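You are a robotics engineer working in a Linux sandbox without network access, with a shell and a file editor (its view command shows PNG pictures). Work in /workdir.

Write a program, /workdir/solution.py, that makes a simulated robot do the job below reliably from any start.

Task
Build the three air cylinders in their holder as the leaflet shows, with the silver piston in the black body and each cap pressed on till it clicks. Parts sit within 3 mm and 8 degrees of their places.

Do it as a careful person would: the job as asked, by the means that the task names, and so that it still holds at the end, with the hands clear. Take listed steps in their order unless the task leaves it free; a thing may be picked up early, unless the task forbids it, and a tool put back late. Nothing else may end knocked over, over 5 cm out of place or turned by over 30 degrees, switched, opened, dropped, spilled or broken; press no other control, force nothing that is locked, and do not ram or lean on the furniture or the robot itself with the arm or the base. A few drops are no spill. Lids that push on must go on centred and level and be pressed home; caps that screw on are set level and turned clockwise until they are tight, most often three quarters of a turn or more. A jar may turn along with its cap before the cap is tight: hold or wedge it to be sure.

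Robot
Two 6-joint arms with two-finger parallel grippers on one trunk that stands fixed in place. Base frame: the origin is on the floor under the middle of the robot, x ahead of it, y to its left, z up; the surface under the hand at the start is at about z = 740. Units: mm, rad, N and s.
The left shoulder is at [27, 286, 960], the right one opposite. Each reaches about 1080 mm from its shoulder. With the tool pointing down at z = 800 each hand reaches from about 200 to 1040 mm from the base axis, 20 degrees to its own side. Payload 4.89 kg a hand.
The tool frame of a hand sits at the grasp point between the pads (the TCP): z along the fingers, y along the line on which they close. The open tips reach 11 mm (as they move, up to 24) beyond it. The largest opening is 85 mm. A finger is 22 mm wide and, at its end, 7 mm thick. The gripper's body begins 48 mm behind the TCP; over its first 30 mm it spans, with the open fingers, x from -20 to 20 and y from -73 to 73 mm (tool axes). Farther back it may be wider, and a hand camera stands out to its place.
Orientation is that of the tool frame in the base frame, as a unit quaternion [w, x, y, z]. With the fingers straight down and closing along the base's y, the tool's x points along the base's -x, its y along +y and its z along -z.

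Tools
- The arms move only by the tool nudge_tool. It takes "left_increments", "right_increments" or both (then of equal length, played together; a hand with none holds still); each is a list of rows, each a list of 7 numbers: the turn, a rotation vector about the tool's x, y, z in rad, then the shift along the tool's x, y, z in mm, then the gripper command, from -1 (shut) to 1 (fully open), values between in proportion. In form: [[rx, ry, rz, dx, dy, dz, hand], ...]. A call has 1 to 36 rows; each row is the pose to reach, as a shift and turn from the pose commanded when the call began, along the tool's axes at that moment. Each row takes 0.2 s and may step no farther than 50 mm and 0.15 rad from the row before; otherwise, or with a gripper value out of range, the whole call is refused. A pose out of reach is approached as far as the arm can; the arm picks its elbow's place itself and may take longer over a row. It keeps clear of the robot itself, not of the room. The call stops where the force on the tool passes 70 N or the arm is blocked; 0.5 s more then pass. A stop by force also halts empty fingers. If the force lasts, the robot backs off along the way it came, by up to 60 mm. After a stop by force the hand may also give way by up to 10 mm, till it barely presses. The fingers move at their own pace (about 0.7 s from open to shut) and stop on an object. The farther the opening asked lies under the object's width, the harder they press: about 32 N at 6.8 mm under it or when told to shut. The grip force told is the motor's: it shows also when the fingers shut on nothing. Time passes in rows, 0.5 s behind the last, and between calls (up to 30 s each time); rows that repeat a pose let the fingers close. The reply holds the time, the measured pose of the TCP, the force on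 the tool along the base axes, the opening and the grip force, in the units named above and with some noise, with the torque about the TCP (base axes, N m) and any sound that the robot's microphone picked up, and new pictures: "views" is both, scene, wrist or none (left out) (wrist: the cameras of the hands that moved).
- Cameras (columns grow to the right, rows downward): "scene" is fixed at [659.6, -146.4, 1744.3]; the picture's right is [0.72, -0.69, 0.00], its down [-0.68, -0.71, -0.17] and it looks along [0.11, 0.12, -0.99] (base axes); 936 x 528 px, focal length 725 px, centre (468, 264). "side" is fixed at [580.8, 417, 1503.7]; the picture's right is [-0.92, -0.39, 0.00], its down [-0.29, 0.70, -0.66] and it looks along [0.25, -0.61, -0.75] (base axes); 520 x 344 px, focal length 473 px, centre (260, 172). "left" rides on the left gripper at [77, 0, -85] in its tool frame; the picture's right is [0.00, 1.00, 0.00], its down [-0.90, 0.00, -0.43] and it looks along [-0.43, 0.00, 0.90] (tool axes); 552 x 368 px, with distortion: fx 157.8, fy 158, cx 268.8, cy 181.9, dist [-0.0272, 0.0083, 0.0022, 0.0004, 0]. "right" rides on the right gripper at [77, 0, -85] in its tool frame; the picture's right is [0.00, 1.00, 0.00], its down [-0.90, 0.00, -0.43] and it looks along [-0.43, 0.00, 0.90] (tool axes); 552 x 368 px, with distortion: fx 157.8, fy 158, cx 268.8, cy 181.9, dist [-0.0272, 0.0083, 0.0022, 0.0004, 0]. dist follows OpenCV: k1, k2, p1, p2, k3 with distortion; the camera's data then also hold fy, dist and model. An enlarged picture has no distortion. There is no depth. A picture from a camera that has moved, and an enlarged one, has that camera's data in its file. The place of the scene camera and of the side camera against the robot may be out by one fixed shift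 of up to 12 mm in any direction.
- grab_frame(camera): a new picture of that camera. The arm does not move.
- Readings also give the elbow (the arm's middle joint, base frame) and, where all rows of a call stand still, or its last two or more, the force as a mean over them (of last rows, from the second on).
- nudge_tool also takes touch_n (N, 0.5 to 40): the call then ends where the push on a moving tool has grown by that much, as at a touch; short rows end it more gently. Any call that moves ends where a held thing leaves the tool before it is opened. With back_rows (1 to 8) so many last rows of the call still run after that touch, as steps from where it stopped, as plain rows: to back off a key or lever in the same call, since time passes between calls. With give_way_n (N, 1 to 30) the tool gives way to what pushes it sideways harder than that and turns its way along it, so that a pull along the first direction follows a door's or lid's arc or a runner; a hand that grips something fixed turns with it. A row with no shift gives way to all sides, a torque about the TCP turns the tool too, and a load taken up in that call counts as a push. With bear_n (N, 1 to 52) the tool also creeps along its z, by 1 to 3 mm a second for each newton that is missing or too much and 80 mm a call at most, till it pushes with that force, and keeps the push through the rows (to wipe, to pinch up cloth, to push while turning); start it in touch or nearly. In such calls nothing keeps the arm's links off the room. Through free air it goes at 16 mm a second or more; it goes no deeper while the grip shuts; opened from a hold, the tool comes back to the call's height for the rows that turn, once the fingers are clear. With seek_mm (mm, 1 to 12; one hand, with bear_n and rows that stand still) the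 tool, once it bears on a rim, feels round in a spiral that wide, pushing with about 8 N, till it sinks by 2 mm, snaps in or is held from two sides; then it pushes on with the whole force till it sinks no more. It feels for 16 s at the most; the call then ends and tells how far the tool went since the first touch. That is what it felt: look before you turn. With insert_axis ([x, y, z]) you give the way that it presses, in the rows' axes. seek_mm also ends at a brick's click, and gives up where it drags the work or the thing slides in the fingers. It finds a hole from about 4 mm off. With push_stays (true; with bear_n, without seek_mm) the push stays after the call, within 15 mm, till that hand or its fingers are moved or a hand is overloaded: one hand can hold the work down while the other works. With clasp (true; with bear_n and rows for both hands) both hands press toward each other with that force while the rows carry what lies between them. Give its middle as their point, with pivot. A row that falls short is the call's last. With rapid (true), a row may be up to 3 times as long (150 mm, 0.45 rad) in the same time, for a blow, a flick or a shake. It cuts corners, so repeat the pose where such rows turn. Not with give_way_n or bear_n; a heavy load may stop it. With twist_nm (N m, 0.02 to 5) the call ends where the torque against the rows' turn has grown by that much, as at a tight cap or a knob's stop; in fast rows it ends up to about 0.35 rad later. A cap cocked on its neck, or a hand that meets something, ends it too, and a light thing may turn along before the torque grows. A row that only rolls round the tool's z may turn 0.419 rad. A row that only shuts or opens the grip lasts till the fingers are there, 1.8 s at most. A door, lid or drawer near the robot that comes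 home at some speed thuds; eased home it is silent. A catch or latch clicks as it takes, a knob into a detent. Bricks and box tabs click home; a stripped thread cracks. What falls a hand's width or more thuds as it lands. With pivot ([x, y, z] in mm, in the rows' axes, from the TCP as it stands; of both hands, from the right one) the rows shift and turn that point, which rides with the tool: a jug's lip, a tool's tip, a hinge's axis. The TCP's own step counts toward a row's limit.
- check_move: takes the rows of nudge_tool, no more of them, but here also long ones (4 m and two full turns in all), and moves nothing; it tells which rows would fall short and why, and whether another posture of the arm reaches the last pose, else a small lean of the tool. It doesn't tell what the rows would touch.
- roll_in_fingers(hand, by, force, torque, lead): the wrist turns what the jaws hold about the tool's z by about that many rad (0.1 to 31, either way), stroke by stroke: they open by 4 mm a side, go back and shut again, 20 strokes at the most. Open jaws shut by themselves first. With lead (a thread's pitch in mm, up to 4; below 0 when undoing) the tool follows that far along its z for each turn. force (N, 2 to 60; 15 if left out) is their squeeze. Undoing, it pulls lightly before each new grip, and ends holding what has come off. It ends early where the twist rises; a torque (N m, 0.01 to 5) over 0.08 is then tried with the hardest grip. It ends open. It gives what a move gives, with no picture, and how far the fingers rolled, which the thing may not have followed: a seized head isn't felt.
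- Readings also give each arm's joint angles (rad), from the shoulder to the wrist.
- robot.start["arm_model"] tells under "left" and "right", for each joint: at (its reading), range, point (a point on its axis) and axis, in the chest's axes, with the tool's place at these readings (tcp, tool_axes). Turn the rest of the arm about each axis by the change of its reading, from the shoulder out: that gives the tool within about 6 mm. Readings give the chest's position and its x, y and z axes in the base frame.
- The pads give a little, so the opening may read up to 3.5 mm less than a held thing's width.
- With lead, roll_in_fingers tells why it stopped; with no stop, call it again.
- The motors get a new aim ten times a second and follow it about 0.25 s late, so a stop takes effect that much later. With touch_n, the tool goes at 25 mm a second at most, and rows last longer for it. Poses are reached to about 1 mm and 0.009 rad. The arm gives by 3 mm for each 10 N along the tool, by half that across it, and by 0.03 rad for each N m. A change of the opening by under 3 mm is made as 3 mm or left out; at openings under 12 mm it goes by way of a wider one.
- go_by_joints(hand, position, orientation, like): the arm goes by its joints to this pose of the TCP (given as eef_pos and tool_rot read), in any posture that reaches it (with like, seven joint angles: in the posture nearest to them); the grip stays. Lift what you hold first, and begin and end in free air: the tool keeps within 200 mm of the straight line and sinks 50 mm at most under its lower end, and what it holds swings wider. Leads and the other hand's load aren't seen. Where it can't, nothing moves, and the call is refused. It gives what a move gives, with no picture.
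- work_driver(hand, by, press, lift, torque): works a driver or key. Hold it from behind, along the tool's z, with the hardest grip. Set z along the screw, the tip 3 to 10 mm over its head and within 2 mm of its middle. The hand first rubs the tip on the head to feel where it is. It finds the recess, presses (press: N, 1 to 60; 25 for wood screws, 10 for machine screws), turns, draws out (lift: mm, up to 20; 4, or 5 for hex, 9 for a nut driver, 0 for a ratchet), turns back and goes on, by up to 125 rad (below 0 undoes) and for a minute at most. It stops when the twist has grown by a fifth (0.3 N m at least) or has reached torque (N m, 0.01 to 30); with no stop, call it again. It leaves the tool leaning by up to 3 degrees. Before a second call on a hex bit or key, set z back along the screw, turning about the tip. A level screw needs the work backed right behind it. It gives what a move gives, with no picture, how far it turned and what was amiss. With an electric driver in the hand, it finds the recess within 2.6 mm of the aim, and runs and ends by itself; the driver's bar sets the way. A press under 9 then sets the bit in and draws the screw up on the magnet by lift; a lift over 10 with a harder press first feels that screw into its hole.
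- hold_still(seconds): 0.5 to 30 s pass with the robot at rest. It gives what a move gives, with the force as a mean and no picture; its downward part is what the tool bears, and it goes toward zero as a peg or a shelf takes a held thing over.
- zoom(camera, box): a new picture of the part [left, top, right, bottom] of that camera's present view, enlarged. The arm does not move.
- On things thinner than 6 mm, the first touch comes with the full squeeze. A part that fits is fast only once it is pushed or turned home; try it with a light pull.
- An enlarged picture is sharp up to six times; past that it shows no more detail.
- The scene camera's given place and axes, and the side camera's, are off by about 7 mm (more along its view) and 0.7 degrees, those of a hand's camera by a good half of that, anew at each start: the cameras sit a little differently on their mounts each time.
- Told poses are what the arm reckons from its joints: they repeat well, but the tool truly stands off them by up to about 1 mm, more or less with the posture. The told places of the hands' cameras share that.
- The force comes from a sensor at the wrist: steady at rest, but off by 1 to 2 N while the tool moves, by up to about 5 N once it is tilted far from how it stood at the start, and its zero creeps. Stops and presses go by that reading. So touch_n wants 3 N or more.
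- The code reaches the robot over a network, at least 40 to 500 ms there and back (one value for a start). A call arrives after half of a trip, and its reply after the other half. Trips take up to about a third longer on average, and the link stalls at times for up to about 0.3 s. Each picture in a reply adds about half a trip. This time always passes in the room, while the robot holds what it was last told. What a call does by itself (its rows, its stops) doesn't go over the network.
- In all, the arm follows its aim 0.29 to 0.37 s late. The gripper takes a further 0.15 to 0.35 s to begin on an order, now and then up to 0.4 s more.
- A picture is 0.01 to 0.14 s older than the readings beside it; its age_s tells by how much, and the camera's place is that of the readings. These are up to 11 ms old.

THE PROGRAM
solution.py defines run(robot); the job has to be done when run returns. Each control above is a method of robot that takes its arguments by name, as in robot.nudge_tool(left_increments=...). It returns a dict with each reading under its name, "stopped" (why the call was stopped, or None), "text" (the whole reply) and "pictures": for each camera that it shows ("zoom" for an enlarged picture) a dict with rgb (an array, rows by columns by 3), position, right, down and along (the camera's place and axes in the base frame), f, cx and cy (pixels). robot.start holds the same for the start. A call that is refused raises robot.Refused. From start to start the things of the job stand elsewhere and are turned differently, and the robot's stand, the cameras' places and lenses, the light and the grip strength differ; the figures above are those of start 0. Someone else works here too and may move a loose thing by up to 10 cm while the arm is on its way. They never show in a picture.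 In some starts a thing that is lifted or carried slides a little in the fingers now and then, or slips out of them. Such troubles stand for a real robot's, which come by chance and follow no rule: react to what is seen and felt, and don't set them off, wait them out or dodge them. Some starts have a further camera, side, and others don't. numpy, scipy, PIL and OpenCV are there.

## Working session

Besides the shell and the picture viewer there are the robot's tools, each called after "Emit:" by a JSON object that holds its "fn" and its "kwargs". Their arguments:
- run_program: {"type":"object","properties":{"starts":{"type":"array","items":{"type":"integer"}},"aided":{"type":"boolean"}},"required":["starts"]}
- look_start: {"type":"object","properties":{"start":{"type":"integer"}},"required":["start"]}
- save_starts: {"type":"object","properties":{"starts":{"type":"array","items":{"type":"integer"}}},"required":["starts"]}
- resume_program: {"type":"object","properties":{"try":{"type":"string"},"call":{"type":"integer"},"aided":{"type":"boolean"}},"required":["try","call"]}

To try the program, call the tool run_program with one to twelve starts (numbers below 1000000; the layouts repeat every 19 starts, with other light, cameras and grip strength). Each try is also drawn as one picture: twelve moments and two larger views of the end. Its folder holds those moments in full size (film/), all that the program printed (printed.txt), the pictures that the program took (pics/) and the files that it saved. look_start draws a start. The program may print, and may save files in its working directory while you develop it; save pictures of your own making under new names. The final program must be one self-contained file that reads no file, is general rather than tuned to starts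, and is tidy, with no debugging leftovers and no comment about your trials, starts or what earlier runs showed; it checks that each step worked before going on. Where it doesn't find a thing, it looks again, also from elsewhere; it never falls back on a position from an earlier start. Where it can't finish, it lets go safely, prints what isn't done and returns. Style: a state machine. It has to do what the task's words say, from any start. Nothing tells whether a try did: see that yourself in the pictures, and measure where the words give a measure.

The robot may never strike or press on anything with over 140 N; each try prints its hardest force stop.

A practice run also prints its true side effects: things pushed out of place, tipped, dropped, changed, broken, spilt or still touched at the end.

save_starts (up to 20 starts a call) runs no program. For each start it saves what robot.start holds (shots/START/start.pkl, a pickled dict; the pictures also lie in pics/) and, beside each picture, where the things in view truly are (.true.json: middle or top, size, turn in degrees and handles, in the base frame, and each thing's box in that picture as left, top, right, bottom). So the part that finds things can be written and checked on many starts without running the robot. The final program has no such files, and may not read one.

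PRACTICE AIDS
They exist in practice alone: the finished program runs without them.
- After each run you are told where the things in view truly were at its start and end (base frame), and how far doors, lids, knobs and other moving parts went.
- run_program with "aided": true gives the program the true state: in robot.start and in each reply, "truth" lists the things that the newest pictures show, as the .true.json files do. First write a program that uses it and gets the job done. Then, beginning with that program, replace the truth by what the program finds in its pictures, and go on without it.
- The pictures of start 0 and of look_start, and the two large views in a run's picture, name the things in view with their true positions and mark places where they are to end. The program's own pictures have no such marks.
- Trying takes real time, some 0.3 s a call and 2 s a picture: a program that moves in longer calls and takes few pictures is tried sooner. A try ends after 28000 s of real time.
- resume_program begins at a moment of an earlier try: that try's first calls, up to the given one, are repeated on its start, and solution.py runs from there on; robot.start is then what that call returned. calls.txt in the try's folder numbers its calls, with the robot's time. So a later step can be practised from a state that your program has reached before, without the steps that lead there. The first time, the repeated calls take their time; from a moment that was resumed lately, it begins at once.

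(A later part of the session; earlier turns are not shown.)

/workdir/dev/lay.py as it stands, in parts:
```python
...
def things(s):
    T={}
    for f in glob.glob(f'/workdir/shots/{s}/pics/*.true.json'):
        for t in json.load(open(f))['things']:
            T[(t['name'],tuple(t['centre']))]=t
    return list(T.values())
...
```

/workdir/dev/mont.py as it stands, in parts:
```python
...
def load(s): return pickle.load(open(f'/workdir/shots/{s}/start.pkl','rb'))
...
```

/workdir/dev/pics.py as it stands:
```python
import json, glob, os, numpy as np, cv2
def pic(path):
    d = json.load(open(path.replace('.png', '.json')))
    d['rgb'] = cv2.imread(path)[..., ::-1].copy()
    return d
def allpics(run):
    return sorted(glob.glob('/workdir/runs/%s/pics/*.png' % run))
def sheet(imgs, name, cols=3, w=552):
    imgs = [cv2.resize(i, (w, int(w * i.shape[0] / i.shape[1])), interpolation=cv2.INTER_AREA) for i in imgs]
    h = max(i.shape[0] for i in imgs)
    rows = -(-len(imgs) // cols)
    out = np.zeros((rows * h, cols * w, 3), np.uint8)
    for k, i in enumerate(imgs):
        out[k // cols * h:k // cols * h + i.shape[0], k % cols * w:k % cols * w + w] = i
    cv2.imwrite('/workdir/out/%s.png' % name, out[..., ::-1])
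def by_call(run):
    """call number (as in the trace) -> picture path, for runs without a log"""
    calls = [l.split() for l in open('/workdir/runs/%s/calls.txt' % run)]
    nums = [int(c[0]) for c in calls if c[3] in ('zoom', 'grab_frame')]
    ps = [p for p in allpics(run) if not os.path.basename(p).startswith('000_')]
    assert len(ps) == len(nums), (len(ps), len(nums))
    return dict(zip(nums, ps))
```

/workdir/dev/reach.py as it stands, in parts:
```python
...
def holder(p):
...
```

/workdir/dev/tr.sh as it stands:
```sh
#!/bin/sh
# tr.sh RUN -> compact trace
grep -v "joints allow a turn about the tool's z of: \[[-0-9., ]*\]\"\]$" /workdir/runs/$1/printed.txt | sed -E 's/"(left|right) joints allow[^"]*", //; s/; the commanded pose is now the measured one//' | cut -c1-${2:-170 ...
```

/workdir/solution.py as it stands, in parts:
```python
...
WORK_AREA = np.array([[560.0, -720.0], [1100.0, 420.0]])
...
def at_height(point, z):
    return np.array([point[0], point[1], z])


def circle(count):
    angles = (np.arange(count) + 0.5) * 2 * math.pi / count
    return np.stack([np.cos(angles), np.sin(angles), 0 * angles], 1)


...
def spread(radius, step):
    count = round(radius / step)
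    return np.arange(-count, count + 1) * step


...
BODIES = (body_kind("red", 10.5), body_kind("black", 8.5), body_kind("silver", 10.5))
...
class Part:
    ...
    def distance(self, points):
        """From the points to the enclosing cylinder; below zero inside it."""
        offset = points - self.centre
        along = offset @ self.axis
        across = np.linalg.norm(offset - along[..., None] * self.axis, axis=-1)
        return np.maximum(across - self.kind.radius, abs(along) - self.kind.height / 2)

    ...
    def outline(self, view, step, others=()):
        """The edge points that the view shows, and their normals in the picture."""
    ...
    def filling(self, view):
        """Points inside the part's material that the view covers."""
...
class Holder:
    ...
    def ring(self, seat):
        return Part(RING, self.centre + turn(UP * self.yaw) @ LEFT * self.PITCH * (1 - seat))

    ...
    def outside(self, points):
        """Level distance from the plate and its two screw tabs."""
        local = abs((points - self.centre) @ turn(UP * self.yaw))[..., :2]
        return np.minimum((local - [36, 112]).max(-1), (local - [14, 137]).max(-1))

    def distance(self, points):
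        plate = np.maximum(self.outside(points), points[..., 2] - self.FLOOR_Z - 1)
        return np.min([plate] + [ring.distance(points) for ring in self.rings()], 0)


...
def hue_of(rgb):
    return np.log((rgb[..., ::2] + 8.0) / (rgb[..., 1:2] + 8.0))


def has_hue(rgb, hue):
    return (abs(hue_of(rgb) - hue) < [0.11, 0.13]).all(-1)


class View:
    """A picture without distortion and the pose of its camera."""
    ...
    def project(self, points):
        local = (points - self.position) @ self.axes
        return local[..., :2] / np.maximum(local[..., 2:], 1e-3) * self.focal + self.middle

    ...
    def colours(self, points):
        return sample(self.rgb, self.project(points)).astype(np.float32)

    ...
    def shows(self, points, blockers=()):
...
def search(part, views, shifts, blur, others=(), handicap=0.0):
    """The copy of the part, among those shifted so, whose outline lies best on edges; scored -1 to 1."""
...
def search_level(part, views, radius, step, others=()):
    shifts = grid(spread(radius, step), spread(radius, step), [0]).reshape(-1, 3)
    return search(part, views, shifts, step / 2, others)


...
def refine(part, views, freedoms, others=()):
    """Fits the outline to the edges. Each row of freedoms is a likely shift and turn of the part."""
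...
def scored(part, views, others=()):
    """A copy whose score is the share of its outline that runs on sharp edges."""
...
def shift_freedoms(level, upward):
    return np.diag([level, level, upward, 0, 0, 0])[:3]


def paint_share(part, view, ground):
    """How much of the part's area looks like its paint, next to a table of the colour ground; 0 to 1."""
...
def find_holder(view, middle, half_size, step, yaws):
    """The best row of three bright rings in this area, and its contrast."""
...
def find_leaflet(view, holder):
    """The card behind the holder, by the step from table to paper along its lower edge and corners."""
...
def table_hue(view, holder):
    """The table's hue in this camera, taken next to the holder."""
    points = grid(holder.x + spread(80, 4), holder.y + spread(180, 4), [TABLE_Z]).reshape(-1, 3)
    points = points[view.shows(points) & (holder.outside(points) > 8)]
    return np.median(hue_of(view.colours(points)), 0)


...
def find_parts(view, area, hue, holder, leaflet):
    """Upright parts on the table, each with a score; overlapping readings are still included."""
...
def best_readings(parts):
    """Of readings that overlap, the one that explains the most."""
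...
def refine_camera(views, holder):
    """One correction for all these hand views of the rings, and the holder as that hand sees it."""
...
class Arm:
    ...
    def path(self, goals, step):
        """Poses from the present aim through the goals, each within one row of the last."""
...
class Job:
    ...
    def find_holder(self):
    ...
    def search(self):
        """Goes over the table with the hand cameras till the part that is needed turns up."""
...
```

View /workdir/out/a.png

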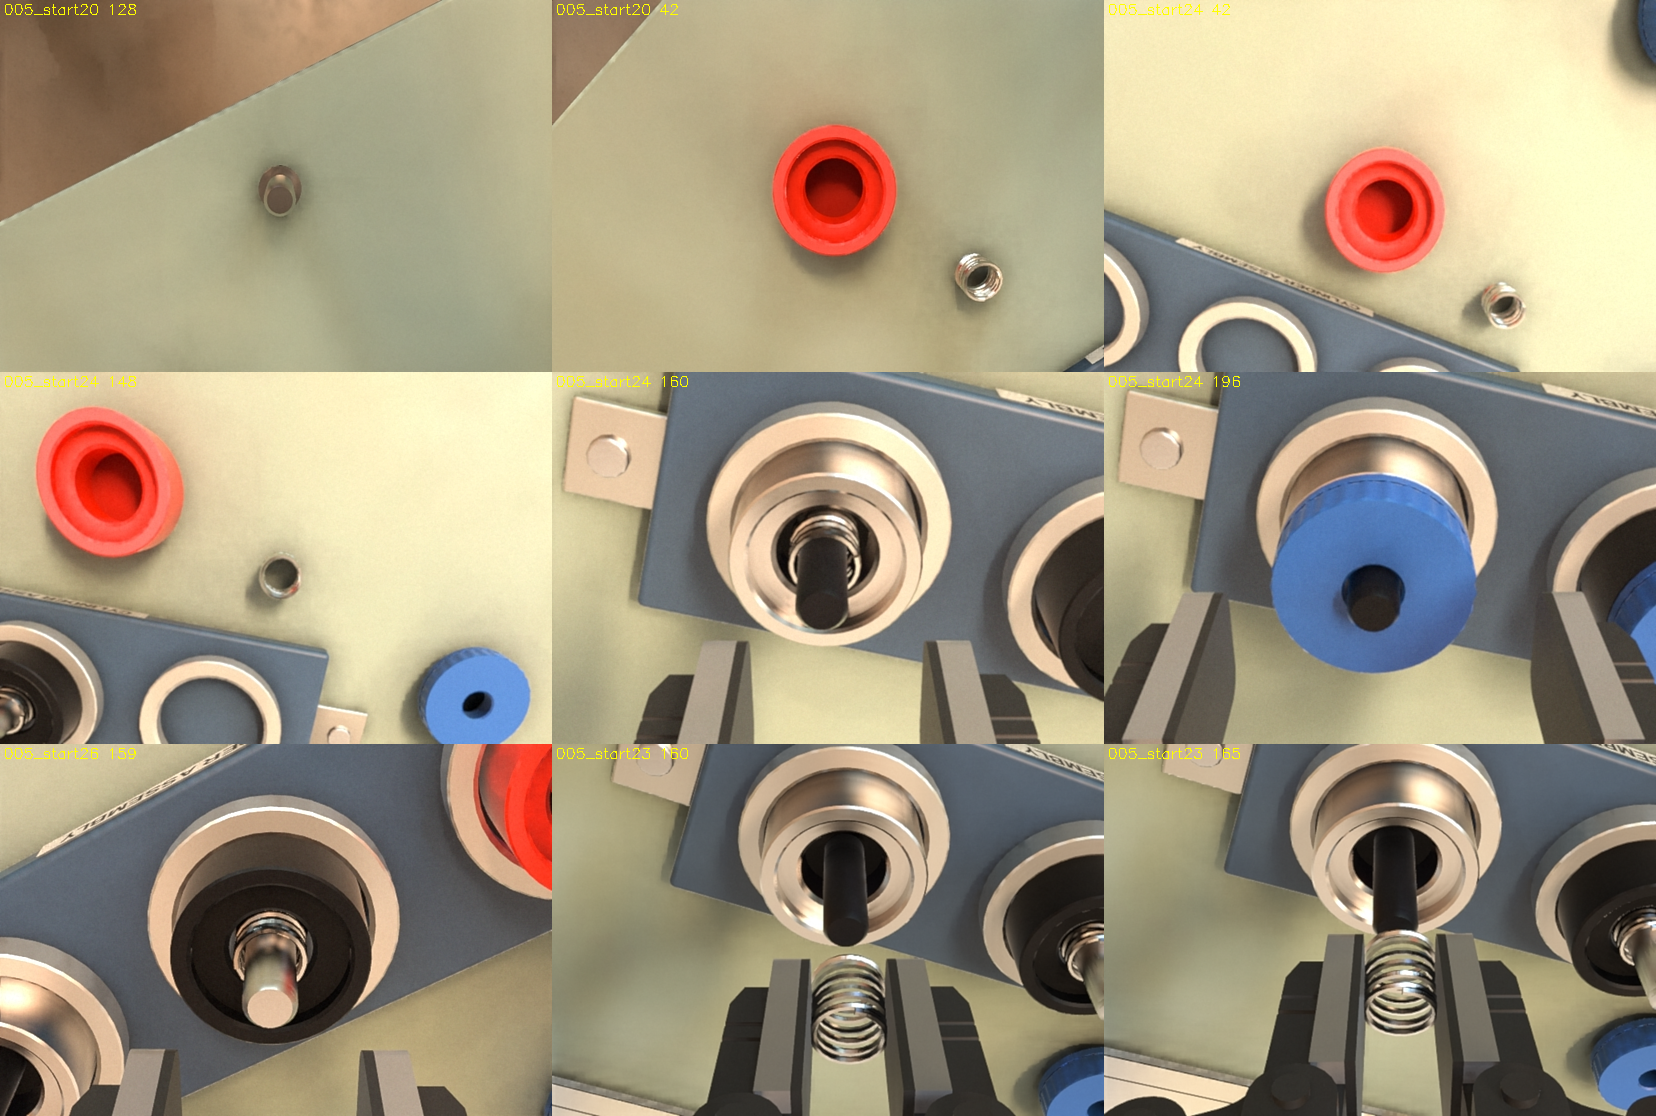

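```bash
cd /workdir; cat >> dev/pics.py <<'E'
import re
def trace(run):
    out = []
    for l in open('/workdir/runs/%s/printed.txt' % run):
        m = re.match(r'\s*(\d+) #(\d+) (.*?)(\d?) (find_holder|calibrate|survey|search|locate|pick|align|insert|press|verify|recover|skip|finish)(.*)', l)
        if m: out.append(dict(n=int(m[2]), kind=m[3], seat=int(m[4] or 0), state=m[5], info=m[6].strip()))
    return out
class Offline:
    """hand views of a run that has no log"""
    def __init__(s, S, run):
        s.S, s.run, s.B, s.T = S, run, by_call(run), trace(run)
        s.lens = pic('/workdir/runs/%s/pics/000_left.png' % run)
        v = S.View(pic(s.B[3])); s.holder, _ = S.find_holder(v, S.WORK_AREA.mean(0), np.ptp(S.WORK_AREA, axis=0) / 2, 2, S.spread(0.5, 0.035))
        s.leaflet = S.find_leaflet(v, s.holder); s.cal = {}; s.scene_holder = s.holder
        ks = [k for k in sorted(s.B) if k > 3][:10]
        for side, kk in (('left', ks[:5]), ('right', ks[5:])):
            views = [s.view(k, None, 85) for k in kk]
            c, h = S.refine_camera(views, s.holder)
            s.cal[side] = (c, h, np.median([S.table_hue(v, h) for v in views], 0))
        s.holder = h
        s.leaflet = S.replace(s.leaflet, x=s.leaflet.x + h.x - s.scene_holder.x, y=s.leaflet.y + h.y - s.scene_holder.y)
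    def view(s, k, side, gap):
        S = s.S; p = pic(s.B[k]); v = S.View(p)
        cam = np.array([[0, 1, 0], [-0.9025, 0, -0.4306], [-0.4306, 0, 0.9025]]).T
        axes = v.told_axes @ cam.T; pos = v.told_position - axes @ [77, 0, -85]
        return S.View(p, s.cal[side][0] if side else np.zeros(6), (pos, axes, gap))
    def first(s, n): return min(k for k in s.B if k >= n)
E
cat > /tmp/a.py <<'E'
import sys; sys.path[:0]=['/workdir','/workdir/dev']
import solution as S, numpy as np, cv2
from pics import *
np.set_printoptions(precision=2,suppress=True)
for st in (20,24,26):
    O=Offline(S,'005_start%d'%st)
    for t in O.T:
        if t['state']!='locate': continue
        kind=[k for k in S.KINDS if k.name==t['kind']][0]; side=t['info'].split()[0]
        xy=[float(x) for x in re.search(r'\[(.*)\]',t['info'])[1].split()]
        v=O.view(O.first(t['n']),side,kind.grip_width+12)
        p=S.search_level(S.Part(kind,np.array([*xy,740.])),[v],6,1); p=S.scored(S.search_level(p,[v],1.5,.5),[v])
        around=p.foot+S.circle(48)*((22 if kind.radius>15 else 10)+14); around=around[v.shows(around)&(O.holder.outside(around)>0)]
        col=v.colours(around); bare=S.has_hue(col,O.cal[side][2])
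        f=[q.score for q in S.best_readings(S.find_parts(v,S.WORK_AREA,O.cal[side][2],O.holder,O.leaflet)) if q.kind is kind and p.distance(q.centre)<0]
        print(st,t['n'],t['kind'],'edge %.2f paint %.2f bare %.2f'%(p.score,S.paint_share(p,v,np.median(col,0)),bare.mean()),np.round(f,2),np.median(col,0),np.median(v.colours(p.filling(v)),0), np.median(S.hue_of(col),0)-O.cal[side][2])
        if t['n']>260: break
E
python3 /tmp/a.py; dev/tr.sh 005_start23 | grep -A8 "#15. spring2 align"
```

```text
20 41 red body edge 0.59 paint 1.00 bare 1.00 [0.59] [179.  167.5 131.5] [254.   50.5  31.5] [ 0.03 -0.01]
20 55 black body edge 0.96 paint 1.00 bare 1.00 [0.96] [145.5 142.  114. ] [29. 23. 18.] [ 0.01 -0.  ]
20 69 silver body edge 0.93 paint 1.00 bare 0.95 [0.93] [167.5 156.5 117.5] [202.5 175.  144.5] [ 0.02 -0.04]
20 96 silver body edge 0.89 paint 1.00 bare 1.00 [0.93] [169.5 157.5 117.5] [210. 179. 148.] [ 0.02 -0.05]
20 112 black piston edge 0.97 paint 0.97 bare 1.00 [0.94] [147.5 144.  116. ] [29. 24. 21.] [-0.01  0.01]
20 127 silver piston edge 0.96 paint 0.56 bare 1.00 [] [164. 164. 134.] [101.  84.  68.] [-0.03  0.02]
20 176 silver piston edge 0.32 paint 1.00 bare 1.00 [] [202.  195.  157.5] [255.  235.  193.5] [-0.    0.01]
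20 178 black piston edge 0.94 paint 0.98 bare 1.00 [0.93] [194. 183. 145.] [39. 31. 27.] [ 0.   -0.01]
20 192 spring edge 1.03 paint 1.00 bare 1.00 [1.03] [160.5 158.  129. ] [141.  129.  107.5] [-0.03  0.03]
20 207 spring edge 1.08 paint 1.00 bare 1.00 [1.08] [186.  175.5 139. ] [134.5 119.  102.5] [-0. -0.]
20 224 cap edge 0.86 paint 1.00 bare 1.00 [0.86] [171.5 160.  125.5] [ 72. 108. 161.] [ 0.01 -0.01]
20 250 cap edge 0.87 paint 1.00 bare 1.00 [0.89] [179. 171. 135.] [ 70.  107.  161.5] [-0. -0.]
20 271 cap edge 0.87 paint 1.00 bare 1.00 [0.87] [167.  159.  125.5] [ 67. 106. 163.] [-0.01 -0.  ]
24 41 red body edge 0.92 paint 0.64 bare 1.00 [0.45] [240.  222.5 178.5] [254.  87.  71.] [0.02 0.01]
24 75 black body edge 0.74 paint 1.00 bare 1.00 [0.74] [209.  198.  157.5] [47.  42.5 34. ] [0. 0.]
24 89 silver body edge 0.83 paint 1.00 bare 1.00 [0.83] [206.  199.  160.5] [205.5 182.5 153.5] [-0.01  0.01]
24 103 silver piston edge 0.88 paint 1.00 bare 1.00 [0.88] [199.5 188.5 151. ] [149. 133. 104.] [-0.    0.01]
24 118 black piston edge 0.95 paint 1.00 bare 1.00 [0.95] [198.  186.5 147.5] [39. 32. 29.] [ 0.01 -0.01]
24 133 spring edge 0.75 paint 1.00 bare 1.00 [0.75] [203. 193. 155.] [156.  140.5 115. ] [0.   0.01]
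24 147 spring edge 0.58 paint 1.00 bare 1.00 [0.58] [234.5 222.  179. ] [164.  148.  124.5] [-0.01  0.01]
24 161 cap edge 0.93 paint 1.00 bare 1.00 [0.93] [207.5 195.  157. ] [ 92.5 132.  192.5] [0.01 0.01]
24 176 cap edge 0.88 paint 1.00 bare 1.00 [0.88] [221.5 213.  172.5] [ 96. 145. 213.] [-0.01  0.01]
24 214 cap edge 0.96 paint 1.00 bare 1.00 [0.96] [200.5 193.5 156. ] [ 85.  127.  193.5] [-0.01  0.01]
24 261 cap edge 0.91 paint 1.00 bare 1.00 [0.91] [223.  212.5 170. ] [ 96.  140.5 206. ] [0. 0.]
26 40 red body edge 0.98 paint 0.99 bare 0.80 [0.98] [163. 136. 104.] [249.5  52.   32.5] [ 0.03 -0.03]
26 54 black body edge 0.92 paint 1.00 bare 1.00 [0.92] [164.5 154.5 125.5] [34.  25.5 21.5] [-0.01  0.02]
26 70 silver body edge 0.84 paint 1.00 bare 1.00 [0.86] [151.5 139.  110.5] [144.5 119.5  98. ] [-0.01  0.01]
26 85 black piston edge 0.96 paint 1.00 bare 0.94 [0.96] [197.  179.  137.5] [40.  32.5 28. ] [ 0.02 -0.03]
26 100 silver piston edge 0.89 paint 1.00 bare 1.00 [0.89] [167.5 158.  127.5] [154.5 136.  106.5] [-0.02  0.02]
26 114 black piston edge 0.93 paint 1.00 bare 0.98 [0.93] [164.5 151.  118.5] [28.  23.  18.5] [-0.    0.01]
26 129 spring edge 0.77 paint 1.00 bare 1.00 [0.41] [185. 172. 137.] [149.  130.5 103.5] [-0.  0.]
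26 132 spring edge 1.05 paint 1.00 bare 1.00 [1.02] [155. 150. 125.] [157.5 139.  117. ] [-0.04  0.04]
26 146 spring edge 1.04 paint 1.00 bare 1.00 [1.04] [205.  193.5 158. ] [174.  149.5 122.5] [-0.01  0.03]
26 175 spring edge 0.82 paint 1.00 bare 1.00 [0.82] [178. 163. 125.] [115.  103.5  82. ] [-0.   -0.01]
26 189 cap edge 0.75 paint 1.00 bare 1.00 [0.75] [173. 168. 140.] [ 70. 108. 174.] [-0.04  0.04]
26 205 cap edge 0.74 paint 1.00 bare 1.00 [0.74] [160.5 145.5 111. ] [ 68.   98.5 149. ] [ 0.   -0.01]
26 226 cap edge 0.82 paint 1.00 bare 1.00 [0.82] [159. 145. 112.] [ 67.  94. 141.] [ 0. -0.]
26 242 cap edge 0.83 paint 1.00 bare 1.00 [0.83] [165. 154. 121.] [ 86.  119.5 177.5] [ 0.01 -0.03]
  256 #159 spring2 align slid [-0.73 -0.02 -1.64] tilt 2.6 score 0.99
      #163 ['the right tool went since the first touch: [-2.4, -0.2, -1.2]']
  277 #161 spring2 insert off [-1.73 -0.4 ] z 794.0
  278 #164 spring2 align slid [-0.22 -0.03 -0.19] tilt 0.0 score 1.04
  286 #166 spring2 insert off [ 0.54 -0.11] z 769.6
  289 #171 spring2 verify [([-0.3, -0.2], 0.9), ([-0.5, -0.5], 0.76), ([0.2, 0.1], 1.09)]
  292 #172 cap0 locate right lean 0.00 yaw 0.56 cost 0 [762.  16.] 0.93
  299 #174 cap0 pick gap 40.0
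  301 #178 cap0 align slid [-0.16 -0.29  0.11] tilt 0.1 score 0.91
```

```bash
cd /workdir; cat dev/lay.py dev/mont.py dev/t1.py; python3 - <<'E'
import sys; sys.path[:0]=['/workdir','/workdir/dev']
from lay import things
print(things(1))
E
```

```text
import json,glob,numpy as np
def things(s):
    T={}
    for f in glob.glob(f'/workdir/shots/{s}/pics/*.true.json'):
        for t in json.load(open(f))['things']:
            T[(t['name'],tuple(t['centre']))]=t
    return list(T.values())
if __name__=='__main__':
  names=set()
  for s in range(19):
    T=things(s)
    for t in T: names.add((t['name'],tuple(t['size']),tuple(t['foot_top_z']),t['tilt']))
    P=[t for t in T if 'shirt' not in t['name']]
    C=np.array([t['centre'][:2] for t in P])
    D=np.linalg.norm(C[:,None]-C[None],axis=2)+np.eye(len(C))*1e3
    print(s,len(P),'x',C[:,0].min(),C[:,0].max(),'y',C[:,1].min(),C[:,1].max(),'mind',D.min().round())
  for n in sorted(names): print(n)
import pickle,sys,numpy as np,cv2
def load(s): return pickle.load(open(f'/workdir/shots/{s}/start.pkl','rb'))
if __name__=='__main__':
  for g in range(0,19,4):
    ims=[]
    for s in range(g,g+4):
        try: p=load(s)['pictures']
        except: ims.append(np.zeros((528,936,3),np.uint8)); continue
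        im=p['scene']['rgb'][:,:,::-1].copy()
        im=cv2.resize(im,(936,528))
        cv2.putText(im,str(s),(5,25),0,1,(0,255,255),2)
        ims.append(im)
    cv2.imwrite(f'/workdir/out/m{g}.png',np.vstack([np.hstack(ims[:2]),np.hstack(ims[2:])]))
  for s in range(19):
    st=load(s)
    print(s,list(st['pictures']),[ (c,p['rgb'].shape[:2],p['f']) for c,p in st['pictures'].items()], st['pictures']['scene']['position'],st['left_eef_pos'],st['right_eef_pos'],st['chest position'])
import sys,time,pickle; sys.path[:0]=['/workdir/src','/workdir/dev']
from a_vision import *
from mont import load
from lay import things
np.set_printoptions(suppress=True,precision=2,linewidth=200)
NAME={'black cylinder body':'black body','red cylinder body':'red body','silver cylinder body':'silver body','return spring':'spring','blue cylinder cap':'cap','silver piston':'silver piston','black piston':'black piston'}
def report(tag,P,T,tol=22):
    T=[t for t in T if t['name'] in NAME]; good=[];bad=[];used=set()
    for p in P:
        d=[np.linalg.norm(np.array(t['centre'][:2])-p.foot[:2]) for t in T]; i=int(np.argmin(d))
        if d[i]<tol and NAME[T[i]['name']]==p.kind.name and i not in used: good.append(p); used.add(i)
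        else: bad.append((p.kind.name,round(p.score,2),p.foot[:2].round().tolist(),NAME[T[i]['name']] if d[i]<tol else ''))
    print(tag,'ok',len(good),'min',[(p.kind.name,round(p.score,2)) for p in sorted(good,key=lambda p:p.score)[:2]],'MISS',[NAME[t['name']] for i,t in enumerate(T) if i not in used],'BAD',len(bad),sorted(bad,key=lambda b:-b[1])[:4])
if __name__=='__main__':
  for run,s in (('004_start0',0),('004_start1',1),('004_start5',5)):
    L=pickle.load(open(f'/workdir/runs/{run}/log.pkl','rb')); t0=time.time()
    v=View(L[0]['pic']); h,c=find_holder(v,WORK_AREA.mean(0),(270,570),2,spread(.5,.035)); t1=time.time(); lf=find_leaflet(v,h); hue=table_hue(v,h); t2=time.time()
    P=best_readings([p for l in L if l['tag']=='scenez' for p in find_parts(View(l['pic']),WORK_AREA,hue,h,lf)])
    print(hue,time.time()-t2); report(run,P,things(s))
  for s in range(int(sys.argv[1])):
    v=View(load(s)['pictures']['scene']); h,c=find_holder(v,WORK_AREA.mean(0),(270,570),2,spread(.5,.035)); lf=find_leaflet(v,h); hue=table_hue(v,h)
    report(f'{s} leaf {lf.x-h.x:.0f} {lf.y-h.y:.0f} {lf.yaw:.2f}',best_readings(find_parts(v,WORK_AREA,hue,h,lf)),things(s),30)
[{'name': 'red cylinder body', 'centre': [684.0, -90.0, 752.0], 'size': [40.0, 40.0, 25.0], 'yaw': -11.0, 'tilt': 0, 'foot_top_z': [740.0, 765.0], 'box': [119, 166, 141, 183]}, {'name': 'black piston', 'centre': [709.0, 100.0, 760.0], 'size': [20.0, 20.0, 40.0], 'yaw': 23.0, 'tilt': 0, 'foot_top_z': [740.0, 780.0], 'box': [195, 177, 205, 188]}, {'name': 'return spring', 'centre': [760.0, 202.0, 748.0], 'size': [15.0, 14.0, 16.0], 'yaw': 125.0, 'tilt': 0, 'foot_top_z': [740.0, 756.0], 'box': [236, 194, 242, 201]}, {'name': 'black cylinder body', 'centre': [868.0, 229.0, 752.0], 'size': [40.0, 40.0, 25.0], 'yaw': -58.0, 'tilt':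 0, 'foot_top_z': [740.0, 765.0], 'box': [243, 220, 256, 235]}, {'name': 'silver piston', 'centre': [638.0, 172.0, 760.0], 'size': [16.0, 16.0, 40.0], 'yaw': 142.0, 'tilt': 0, 'foot_top_z': [740.0, 780.0], 'box': [219, 153, 228, 162]}, {'name': 'return spring', 'centre': [743.0, -67.0, 748.0], 'size': [15.0, 14.0, 16.0], 'yaw': 151.0, 'tilt': 0, 'foot_top_z': [740.0, 756.0], 'box': [142, 189, 150, 196]}, {'name': 'silver cylinder body', 'centre': [907.0, -91.0, 752.0], 'size': [40.0, 40.0, 25.0], 'yaw': -131.0, 'tilt': 0, 'foot_top_z': [740.0, 765.0], 'box': [146, 229, 163, 244]}, {'name': 'black piston', 'centre': [680.0, 47.0, 760.0], 'size': [20.0, 20.0, 40.0], 'yaw': -123.0, 'tilt': 0, 'foot_top_z': [740.0, 780.0], 'box': [172, 168, 185, 179]}, {'name': 'return spring', 'centre': [874.0, -184.0, 748.0], 'size': [15.0, 14.0, 16.0], 'yaw': -8.0, 'tilt': 0, 'foot_top_z': [740.0, 756.0], 'box': [121, 225, 129, 231]}, {'name': 'blue cylinder cap', 'centre': [895.0, 41.0, 747.0], 'size': [40.0, 40.0, 15.0], 'yaw': 18.0, 'tilt': 0, 'foot_top_z': [740.0, 755.0]}, {'name': 'blue cylinder cap', 'centre': [822.0, -281.0, 747.0], 'size': [40.0, 40.0, 15.0], 'yaw': 163.0, 'tilt': 0, 'foot_top_z': [740.0, 755.0], 'box': [79, 208, 96, 221]}, {'name': 'blue cylinder cap', 'centre': [827.0, -199.0, 747.0], 'size': [40.0, 40.0, 15.0], 'yaw': 85.0, 'tilt': 0, 'foot_top_z': [740.0, 755.0], 'box': [106, 210, 122, 222]}, {'name': 'folded teal t-shirt', 'centre': [796.0, 549.0, 792.0], 'size': [215.0, 244.0, 21.0], 'yaw': -90.0, 'tilt': 0, 'foot_top_z': [780.0, 804.0], 'box': [321, 175, 407, 246]}, {'name': 'folded teal t-shirt', 'centre': [804.0, 549.0, 771.0], 'size': [215.0, 244.0, 21.0], 'yaw': -89.0, 'tilt': 0, 'foot_top_z': [759.0, 783.0], 'box': [319, 174, 399, 239]}]
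```

```bash
cd /workdir; cat dev/mock.py; python3 - <<'E'
import pickle
s=pickle.load(open('/workdir/shots/0/start.pkl','rb'))
print(s['arm_model']['right']); print(s.keys())
E
```

```text
import sys,math,time,numpy as np,cv2
sys.path[:0]=['/workdir','/workdir/dev']
from scipy.spatial.transform import Rotation as Rot
from mont import load
from lay import things
import solution as S
UP=np.array([0,0,1.])
NAME={'black cylinder body':'black body','red cylinder body':'red body','silver cylinder body':'silver body','return spring':'spring','blue cylinder cap':'cap','silver piston':'silver piston','black piston':'black piston'}
K={k.name:k for k in S.KINDS}
COL={'red':(235,35,20),'black':(28,24,22),'silver':(185,150,125),'wire':(200,185,165),'blue':(55,85,140)}
def solids(k):
    if k is S.RING: return [(20.58,26.98,0,8.2)]
    if 'body' in k.name: b=k.rims[3][0]; return [(16,20,0.3,24.4),(b,16,0.3,20.2),(0,b,0.3,4)]
    if 'piston' in k.name: return [(0,k.radius,0.2,6),(0,5,6,38),(0,4.1,38,40)]
    if k is S.SPRING: return [(6,7.25,z,z+.7) for z in np.linspace(.8,14.4,6)]
    return [(5.8,19.9,4,14.9),(10,15.8,0,4)]
class Refused(Exception): pass
class Mock:
    is_mock=True; Refused=Refused
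    def __init__(s,start,events=(),seed=0):
        s.rng=np.random.default_rng(seed); st=load(start); s.start=dict(st); s.events=list(events); s.time=0; s.picks=0
        v=S.View(st['pictures']['scene']); h,_=S.find_holder(v,S.WORK_AREA.mean(0),(270,570),2,[0.]); s.leaf=S.find_leaflet(v,h)
        s.parts=[S.Part(K[NAME[t['name']]],S.at_height(t['centre'],740)) for t in things(start) if t['name'] in NAME]
        s.leaf.x+=840-h.x; s.holder=S.Holder(840,h.y,0); s.stack=[[],[],[]]; s.snapped=[]
        for p in s.parts:
            while s.holder.outside(p.foot)<p.kind.radius+1: p.foot[:2]+=S.unit(p.foot-s.holder.centre)[:2]
        s.a={}
        for k in('left','right'):
            q=st[k+'_tool_rot']; R=Rot.from_quat([*q[1:],q[0]]).as_matrix(); p=np.array(st[k+'_eef_pos']); c=S.View(st['pictures'][k])
            s.a[k]=dict(p=p,R=R,cp=p.copy(),gap=85.,held=None,co=(c.position-p)@R,cR=R.T@c.axes,err=np.r_[s.rng.normal(0,3,3),s.rng.normal(0,.005,3)],n=0)
        s.serr=np.r_[s.rng.normal(0,7,3),s.rng.normal(0,.005,3)]
    def render(s,pic,err,hand=None):
        H,W=pic['size']; v=S.View(dict(pic,rgb=np.zeros((8,8,3),np.uint8)),err); o=v.position
        uu,vv=np.meshgrid(np.arange(W),np.arange(H)); D=np.dstack([(uu-pic['cx'])/pic['f'],(vv-pic['cy'])/pic['f'],uu*0+1.])@v.axes.T
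        with np.errstate(all='ignore'):
            T=np.where(D[...,2]<0,(740-o[2])/D[...,2],1e5); X=o+D*T[...,None]; img=np.empty((H,W,3),np.float32); img[:]=(140,100,75)
            img[(X[...,0]>600)&(X[...,1]>s.holder.y-560)]=(140,130,98); img[(X[...,0]>600)&(X[...,1]>s.holder.y+355)]=(235,205,175)
            t=(750-o[2])/D[...,2]; m=(s.holder.outside(o+D*t[...,None])<0)&(t>0); img[m]=(60,62,75); T[m]=t[m]
            e=s.leaf.local(o); d=D@s.leaf.axes; t=-e[0]/d[...,0]; Y=e+d*t[...,None]; m=(t>0)&(t<T)&(abs(Y[...,1])<210)&(Y[...,2]>0)&(Y[...,2]<297); img[m]=(235,200,170); T[m]=t[m]
            for p in s.parts+s.holder.rings():
                if (p.centre-o)@v.axes[:,2]<30: continue
                c=v.project(p.centre); r=45*v.pixels_per_mm(p.centre); x0,x1,y0,y1=[int(np.clip(a,0,n)) for a,n in((c[0]-r,W),(c[0]+r,W),(c[1]-r,H),(c[1]+r,H))]
                if x1<=x0 or y1<=y0: continue
                F=p.frame(o); e=F@(o-p.foot); d=D[y0:y1,x0:x1]@F.T; TT=T[y0:y1,x0:x1]; I=img[y0:y1,x0:x1]; col=np.array(COL[p.kind.paint])
                a=d[...,0]**2+d[...,1]**2; b=d[...,0]*e[0]+d[...,1]*e[1]; c=e[0]**2+e[1]**2
                def put(t,m,sh): m=m&(t>0)&(t<TT); TT[m]=t[m]; I[m]=col*sh
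                for ri,ro,z0,z1 in solids(p.kind):
                    for z in(z0,z1): t=(z-e[2])/d[...,2]; q=a*t*t+2*b*t+c; put(t,(q<=ro*ro)&(q>=ri*ri),1.0 if z>5 or ri else .85)
                    for rr,sg,sh in((ro,-1,.68),(ri,1,.45)):
                        if rr: t=(-b+sg*np.sqrt(b*b-a*(c-rr*rr)))/a; z=e[2]+t*d[...,2]; put(t,(z>=z0)&(z<=z1),sh)
            if hand:
                e=(o-hand['p'])@hand['R']; d=D@hand['R']; g=hand['gap']/2; tip=S.tip_reach(2*g)
                for lo,hi in (((-11,g,-14),(11,g+7,tip)),((-8,g+7,-40),(8,g+14,tip-8))):
                    for m in(1,-1):
                        a=(np.array(lo)*[1,m,1]-e)/d; b=(np.array(hi)*[1,m,1]-e)/d; t0=np.minimum(a,b).max(-1); mm=(t0<np.maximum(a,b).min(-1))&(t0<T)&(t0>0); img[mm]=(95,85,80) if lo[0]<-9 else (40,35,30); T[mm]=t0[mm]
        img=cv2.GaussianBlur(img,(0,0),.7)+s.rng.normal(0,1.2,img.shape).astype(np.float32)
        return dict(pic,rgb=np.clip(img,0,255).astype(np.uint8))
    def cam(s,c):
        p=dict(s.start['pictures'][c]); p['size']=p['rgb'].shape[:2]
        if c=='scene': return p,s.serr,None
        a=s.a[c]; M=a['R']@a['cR']; p.update(position=a['p']+a['R']@a['co'],right=M[:,0],down=M[:,1],along=M[:,2]); return p,a['err'],a
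    def grab_frame(s,camera): return dict(pictures={camera:s.render(*s.cam(camera))},text='',stopped=None)
    def zoom(s,camera,box):
        p,e,h=s.cam(camera); k=p['size'][1]/(box[2]-box[0]); p.update(f=p['f']*k,cx=(p['cx']-box[0])*k,cy=(p['cy']-box[1])*k,size=(int((box[3]-box[1])*k),p['size'][1]))
        return dict(pictures={'zoom':s.render(p,e,h)},text='',stopped=None)
    def seat_of(s,p,tol):
        for i,r in enumerate(s.holder.rings()):
            if np.linalg.norm((p.foot-r.foot)[:2])<tol: return i
    def lowest(s,p): return S.lowest_point(p) if hasattr(S,'lowest_point') else p.foot[2]
    def blocked(s,p):
        i=s.seat_of(p,1.8)
        if i is not None and p.axis[2]>.99: return p.foot[2]<p.kind.release_z
        if s.seat_of(p,12) is not None: return p.foot[2]<p.kind.entry_z
        return s.lowest(p)<739.2
    def lay(s,p,xy,how):
        h=S.turn(UP*s.rng.uniform(0,6.3))@[1,0,0]
        if how=='up': p.axis=UP.copy()
        elif how=='down': p.axis=-UP
        else: p.axis=S.unit(h-UP*((p.kind.radius-5)/32 if 'piston' in p.kind.name else 0))
        p.foot=np.r_[xy,760.]; p.foot[2]+=740-s.lowest(p)
    def free(s,xy):
        while True:
            q=np.r_[xy+s.rng.uniform(-70,70,2),750]
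            if q[0]>640 and s.holder.outside(q)>45 and s.leaf.distance(q)>45 and all(p.distance(q)>45 for p in s.parts): return q[:2]
    def settle(s,p):
        i=s.seat_of(p,1.8)
        if i is not None and p.axis[2]>.99: p.foot=S.at_height(p.foot,p.kind.home_z); p.axis=UP.copy(); s.stack[i].append(p)
        elif s.holder.outside(p.foot)<0: print('   MOCK: let go over the holder'); s.lay(p,s.free(p.foot[:2]),'side')
        else:
            if s.lowest(p)>744: print('   MOCK: dropped from',s.lowest(p)-740)
            if abs(p.axis[2])>.96: s.lay(p,p.foot[:2],'up' if p.axis[2]>0 else 'down')
            else: p.axis=S.unit(S.unit(p.axis*[1,1,0])-UP*((p.kind.radius-5)/32 if 'piston' in p.kind.name else 0)); p.foot[2]+=740-s.lowest(p)
    def nudge_tool(s,touch_n=None,bear_n=None,**kw):
        stop=None; text=[]
        for k,a in s.a.items():
            rows=kw.get(k+'_increments')
            if not rows: continue
            rows=np.array(rows); d=np.diff(np.vstack([np.zeros(7),rows]),axis=0)
            if len(rows)>36 or np.linalg.norm(d[:,:3],axis=1).max()>.15 or np.linalg.norm(d[:,3:6],axis=1).max()>50 or abs(rows[:,6]).max()>1: raise RuntimeError('refused %s'%d)
            p0,R0=a['cp'].copy(),a['R'].copy()
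            for r in rows:
                s.time+=.2; old=a['cp'],a['p'],a['R']; a['cp']=p0+R0@r[3:6]; a['p']=np.round(a['cp']); a['R']=R0@S.turn(r[:3]); want=(r[6]+1)*42.5
                def carry():
                    if a['held']: p,f,x=a['held']; p.foot=a['p']+a['R']@f; p.axis=a['R']@x; return p
                p=carry()
                if p and a['p'][2]<old[1][2] and s.blocked(p): a['cp'],a['p'],a['R']=old; carry(); stop='touch' if touch_n else 'force'; break
                pts=np.array([(x,m*(a['gap']/2+y),S.tip_reach(a['gap'])-z) for x in(-11,0,11) for m in(1,-1) for y in(.5,7) for z in(0,15)]+[(x,y,-48) for x in(-20,20) for y in(-73,73)]+[(97,0,-80)])@a['R'].T+a['p']
                hit=[q.kind.name for q in s.parts if q is not p and q.distance(pts).min()<-1 and 'pist' not in q.kind.name and not any(q in st for st in s.stack)]+['leaflet']*int(s.leaf.distance(pts).min()<0)+['table']*int(pts[:,2].min()<740)
                if hit and abs(want-a['gap'])<9: print('   MOCK: hit',hit,a['p'])
                if p and want>p.kind.grip_width+1: a['held']=None; s.settle(p)
                if not a['held']:
                    if want<a['gap']-3:
                        for q in s.parts:
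                            f=(q.foot-a['p'])@a['R']; x=q.axis@a['R']; ax=f+np.linspace(0,q.kind.height,20)[:,None]*x
                            if ((abs(ax[:,0])<11)&(abs(ax[:,1])<a['gap']/2)&(ax[:,2]<S.tip_reach(want))&(ax[:,2]>-14)).any() and want<q.kind.grip_width:
                                f[1]=0; x[1]=0; a['held']=q,f,S.unit(x); a['gap']=q.kind.grip_width-.4; s.picks+=1; a['n']=0; carry()
                                for st in s.stack:
                                    if q in st: st.remove(q)
                    if not a['held']: a['gap']=want
                a['n']+=1
                for ev in list(s.events):
                    if ev[1]!=s.picks: continue
                    if ev[0]=='move' and not a['held'] and a['p'][2]<ev[2]:
                        q=min([q for q in s.parts if q.foot[2]<741],key=lambda q:np.linalg.norm(q.foot-a['p']))
                        if np.linalg.norm((q.foot-a['p'])[:2])<30: s.lay(q,s.free(q.foot[:2]),'up'); print('   MOCK: moved',q.kind.name); s.events.remove(ev)
                    elif ev[0]=='slide' and a['held'] and a['n']==6:
                        q,f,x=a['held']; n=S.Part(q.kind,f,x).moved(np.array([ev[2][0],0,ev[2][1]]),S.turn([0,ev[2][2],0])); a['held']=q,n.foot,n.axis; s.events.remove(ev); print('   MOCK: slid')
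                    elif ev[0]=='drop' and a['held'] and a['n']==5:
                        q=a['held'][0]; a['held']=None; a['gap']=want; s.lay(q,s.free(q.foot[:2]),ev[2]); s.events.remove(ev); stop='the thing left the tool'; print('   MOCK: fell',q.kind.name,q.foot,q.axis)
                if stop: break
            if bear_n and bear_n>20 and a['held'] and not s.blocked(a['held'][0]) and a['held'][0].foot[2]<775: text.append('heard: snap'); s.snapped.append(1)
        s.time+=.7; r=dict(stopped=stop,text='\n'.join(text+['stopped: '+stop]*(stop not in(None,'touch')) if stop else text) or 'time',time=s.time,pictures={})
        for k,a in s.a.items(): q=Rot.from_matrix(a['R']).as_quat().round(3); r.update({k+'_eef_pos':a['p'].tolist(),k+'_tool_rot':[q[3],*q[:3]],k+'_finger_gap':a['gap'],k+'_contact_force':[0,0,0],k+'_grip_force':0})
        return r
if __name__=='__main__':
    m=Mock(int(sys.argv[1]),eval(sys.argv[2]) if len(sys.argv)>2 else ()); S.run(m)
    print('RESULT',[[p.kind.name for p in st] for st in m.stack],len(m.snapped))
{'at': [0.085, 0.17872, 0.0, 1.54654, 1.72508, 1.57149, 0.08412], 'range': [[-2.96706, 2.96706], [-1.65806, 1.95477], [0.0, 0.0], [0.03491, 2.86234], [-1.15192, 4.76475], [-2.96706, 2.96706], [-3.05433, 3.05433]], 'point': [[60.0, -420.0, 0.0], [48.3, -282.5, 0.0], [48.3, -282.5, 0.0], [134.7, -406.6, 418.2], [520.6, -373.7, 357.9], [509.8, -247.2, 357.9], [609.4, -238.8, 257.9]], 'axis': [[0.0, 0.0, 1.0], [-0.0849, 0.9964, 0.0], [0.0, 0.0, 0.0], [-0.0849, 0.9964, 0.0], [0.0849, -0.9964, 0.0], [-0.9964, -0.0849, 0.0002], [-0.0002, -0.0007, -1.0]], 'slides': [False, False, False, False, False, False, False], 'tcp': [609.4, -238.9, 115.9], 'tool_axes': [[-1.0, -0.0009, 0.0002], [-0.0009, 1.0, -0.0007], [-0.0002, -0.0007, -1.0]]}
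dict_keys(['stopped', 'text', 'time', 'left_eef_pos', 'left_tool_rot', 'left_contact_force', 'left_wrist_torque', 'left_finger_gap', 'left_grip_force', 'left_joint angles', 'left_elbow', 'right_eef_pos', 'right_tool_rot', 'right_contact_force', 'right_wrist_torque', 'right_finger_gap', 'right_grip_force', 'right_joint angles', 'right_elbow', 'chest position', 'chest axes', 'pictures', 'arm_model'])
```

```bash
cd /workdir; cat >> dev/pics.py <<'E'
def draw(v, parts, cols=((255, 0, 0), (0, 255, 0), (255, 255, 0), (255, 0, 255), (0, 255, 255)), k=2, label='', others=True):
    im = cv2.resize(v.rgb, None, fx=k, fy=k, interpolation=cv2.INTER_CUBIC)
    for i, p in enumerate(parts):
        for q in v.project(p.outline(v, 1.0, [o for o in parts if o is not p] if others else [])[0]):
            cv2.circle(im, tuple(int(round((x + .5) * k - .5)) for x in q), 1, cols[i % len(cols)], -1)
    cv2.putText(im, label, (3, 22), 0, .8, (255, 255, 0), 2)
    return im
E
cat > /tmp/a.py <<'E'
import sys; sys.path[:0]=['/workdir','/workdir/dev']
import solution as S, numpy as np, cv2
from pics import *
np.set_printoptions(precision=2,suppress=True)
O=Offline(S,'005_start24'); h=O.cal['right'][1]; print(O.cal['right'])
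ims=[]
for n,gap,kinds in ((160,26.5,(S.BODIES[2],S.BLACK_PISTON,S.SPRING)),(183,40,(S.BODIES[2],S.BLACK_PISTON,S.SPRING)),(196,52,(S.BODIES[2],S.BLACK_PISTON,S.CAP)),(132,22,(S.BODIES[2],S.BLACK_PISTON))):
    v=O.view(O.first(n),'right',gap); ring=h.ring(2)
    st=[S.Part(k,S.at_height(ring.foot+[0,.7,0],k.home_z)) for k in kinds]
    r0=S.search_level(ring,[v],2,.5,st); r=S.refine(r0,[v],S.shift_freedoms(2,.5),st)
    print(n,r0.foot-ring.foot,r.foot-ring.foot,r.score,v.hand[0])
    ims.append(draw(v,[ring]+st,label=str(n)))
sheet(ims,'a',2,900)
E
python3 /tmp/a.py
```

```text
(array([  0.38,  -0.77, -10.95,  -0.  ,  -0.  ,   0.  ]), Holder(x=np.float64(839.9688869562077), y=np.float64(-159.48179420935307), yaw=np.float64(0.001224938878075984)), array([ 0.05, -0.22], dtype=float32))
160 [ 0.  -0.5  0. ] [-0.18  0.17  0.14] 0.8870967741935484 [ 839.3  -228.45  841.5 ]
183 [-0.5  0.   0. ] [-0.12  0.07  0.34] 0.8340080971659919 [ 839.85 -229.59  834.66]
196 [0. 0. 0.] [-0.07 -0.06  0.09] 0.868995633187773 [ 839.78 -228.5   820.61]
132 [0. 0. 0.] [ 0.1  -0.12  0.25] 0.952 [ 840.69 -228.91  842.52]
```

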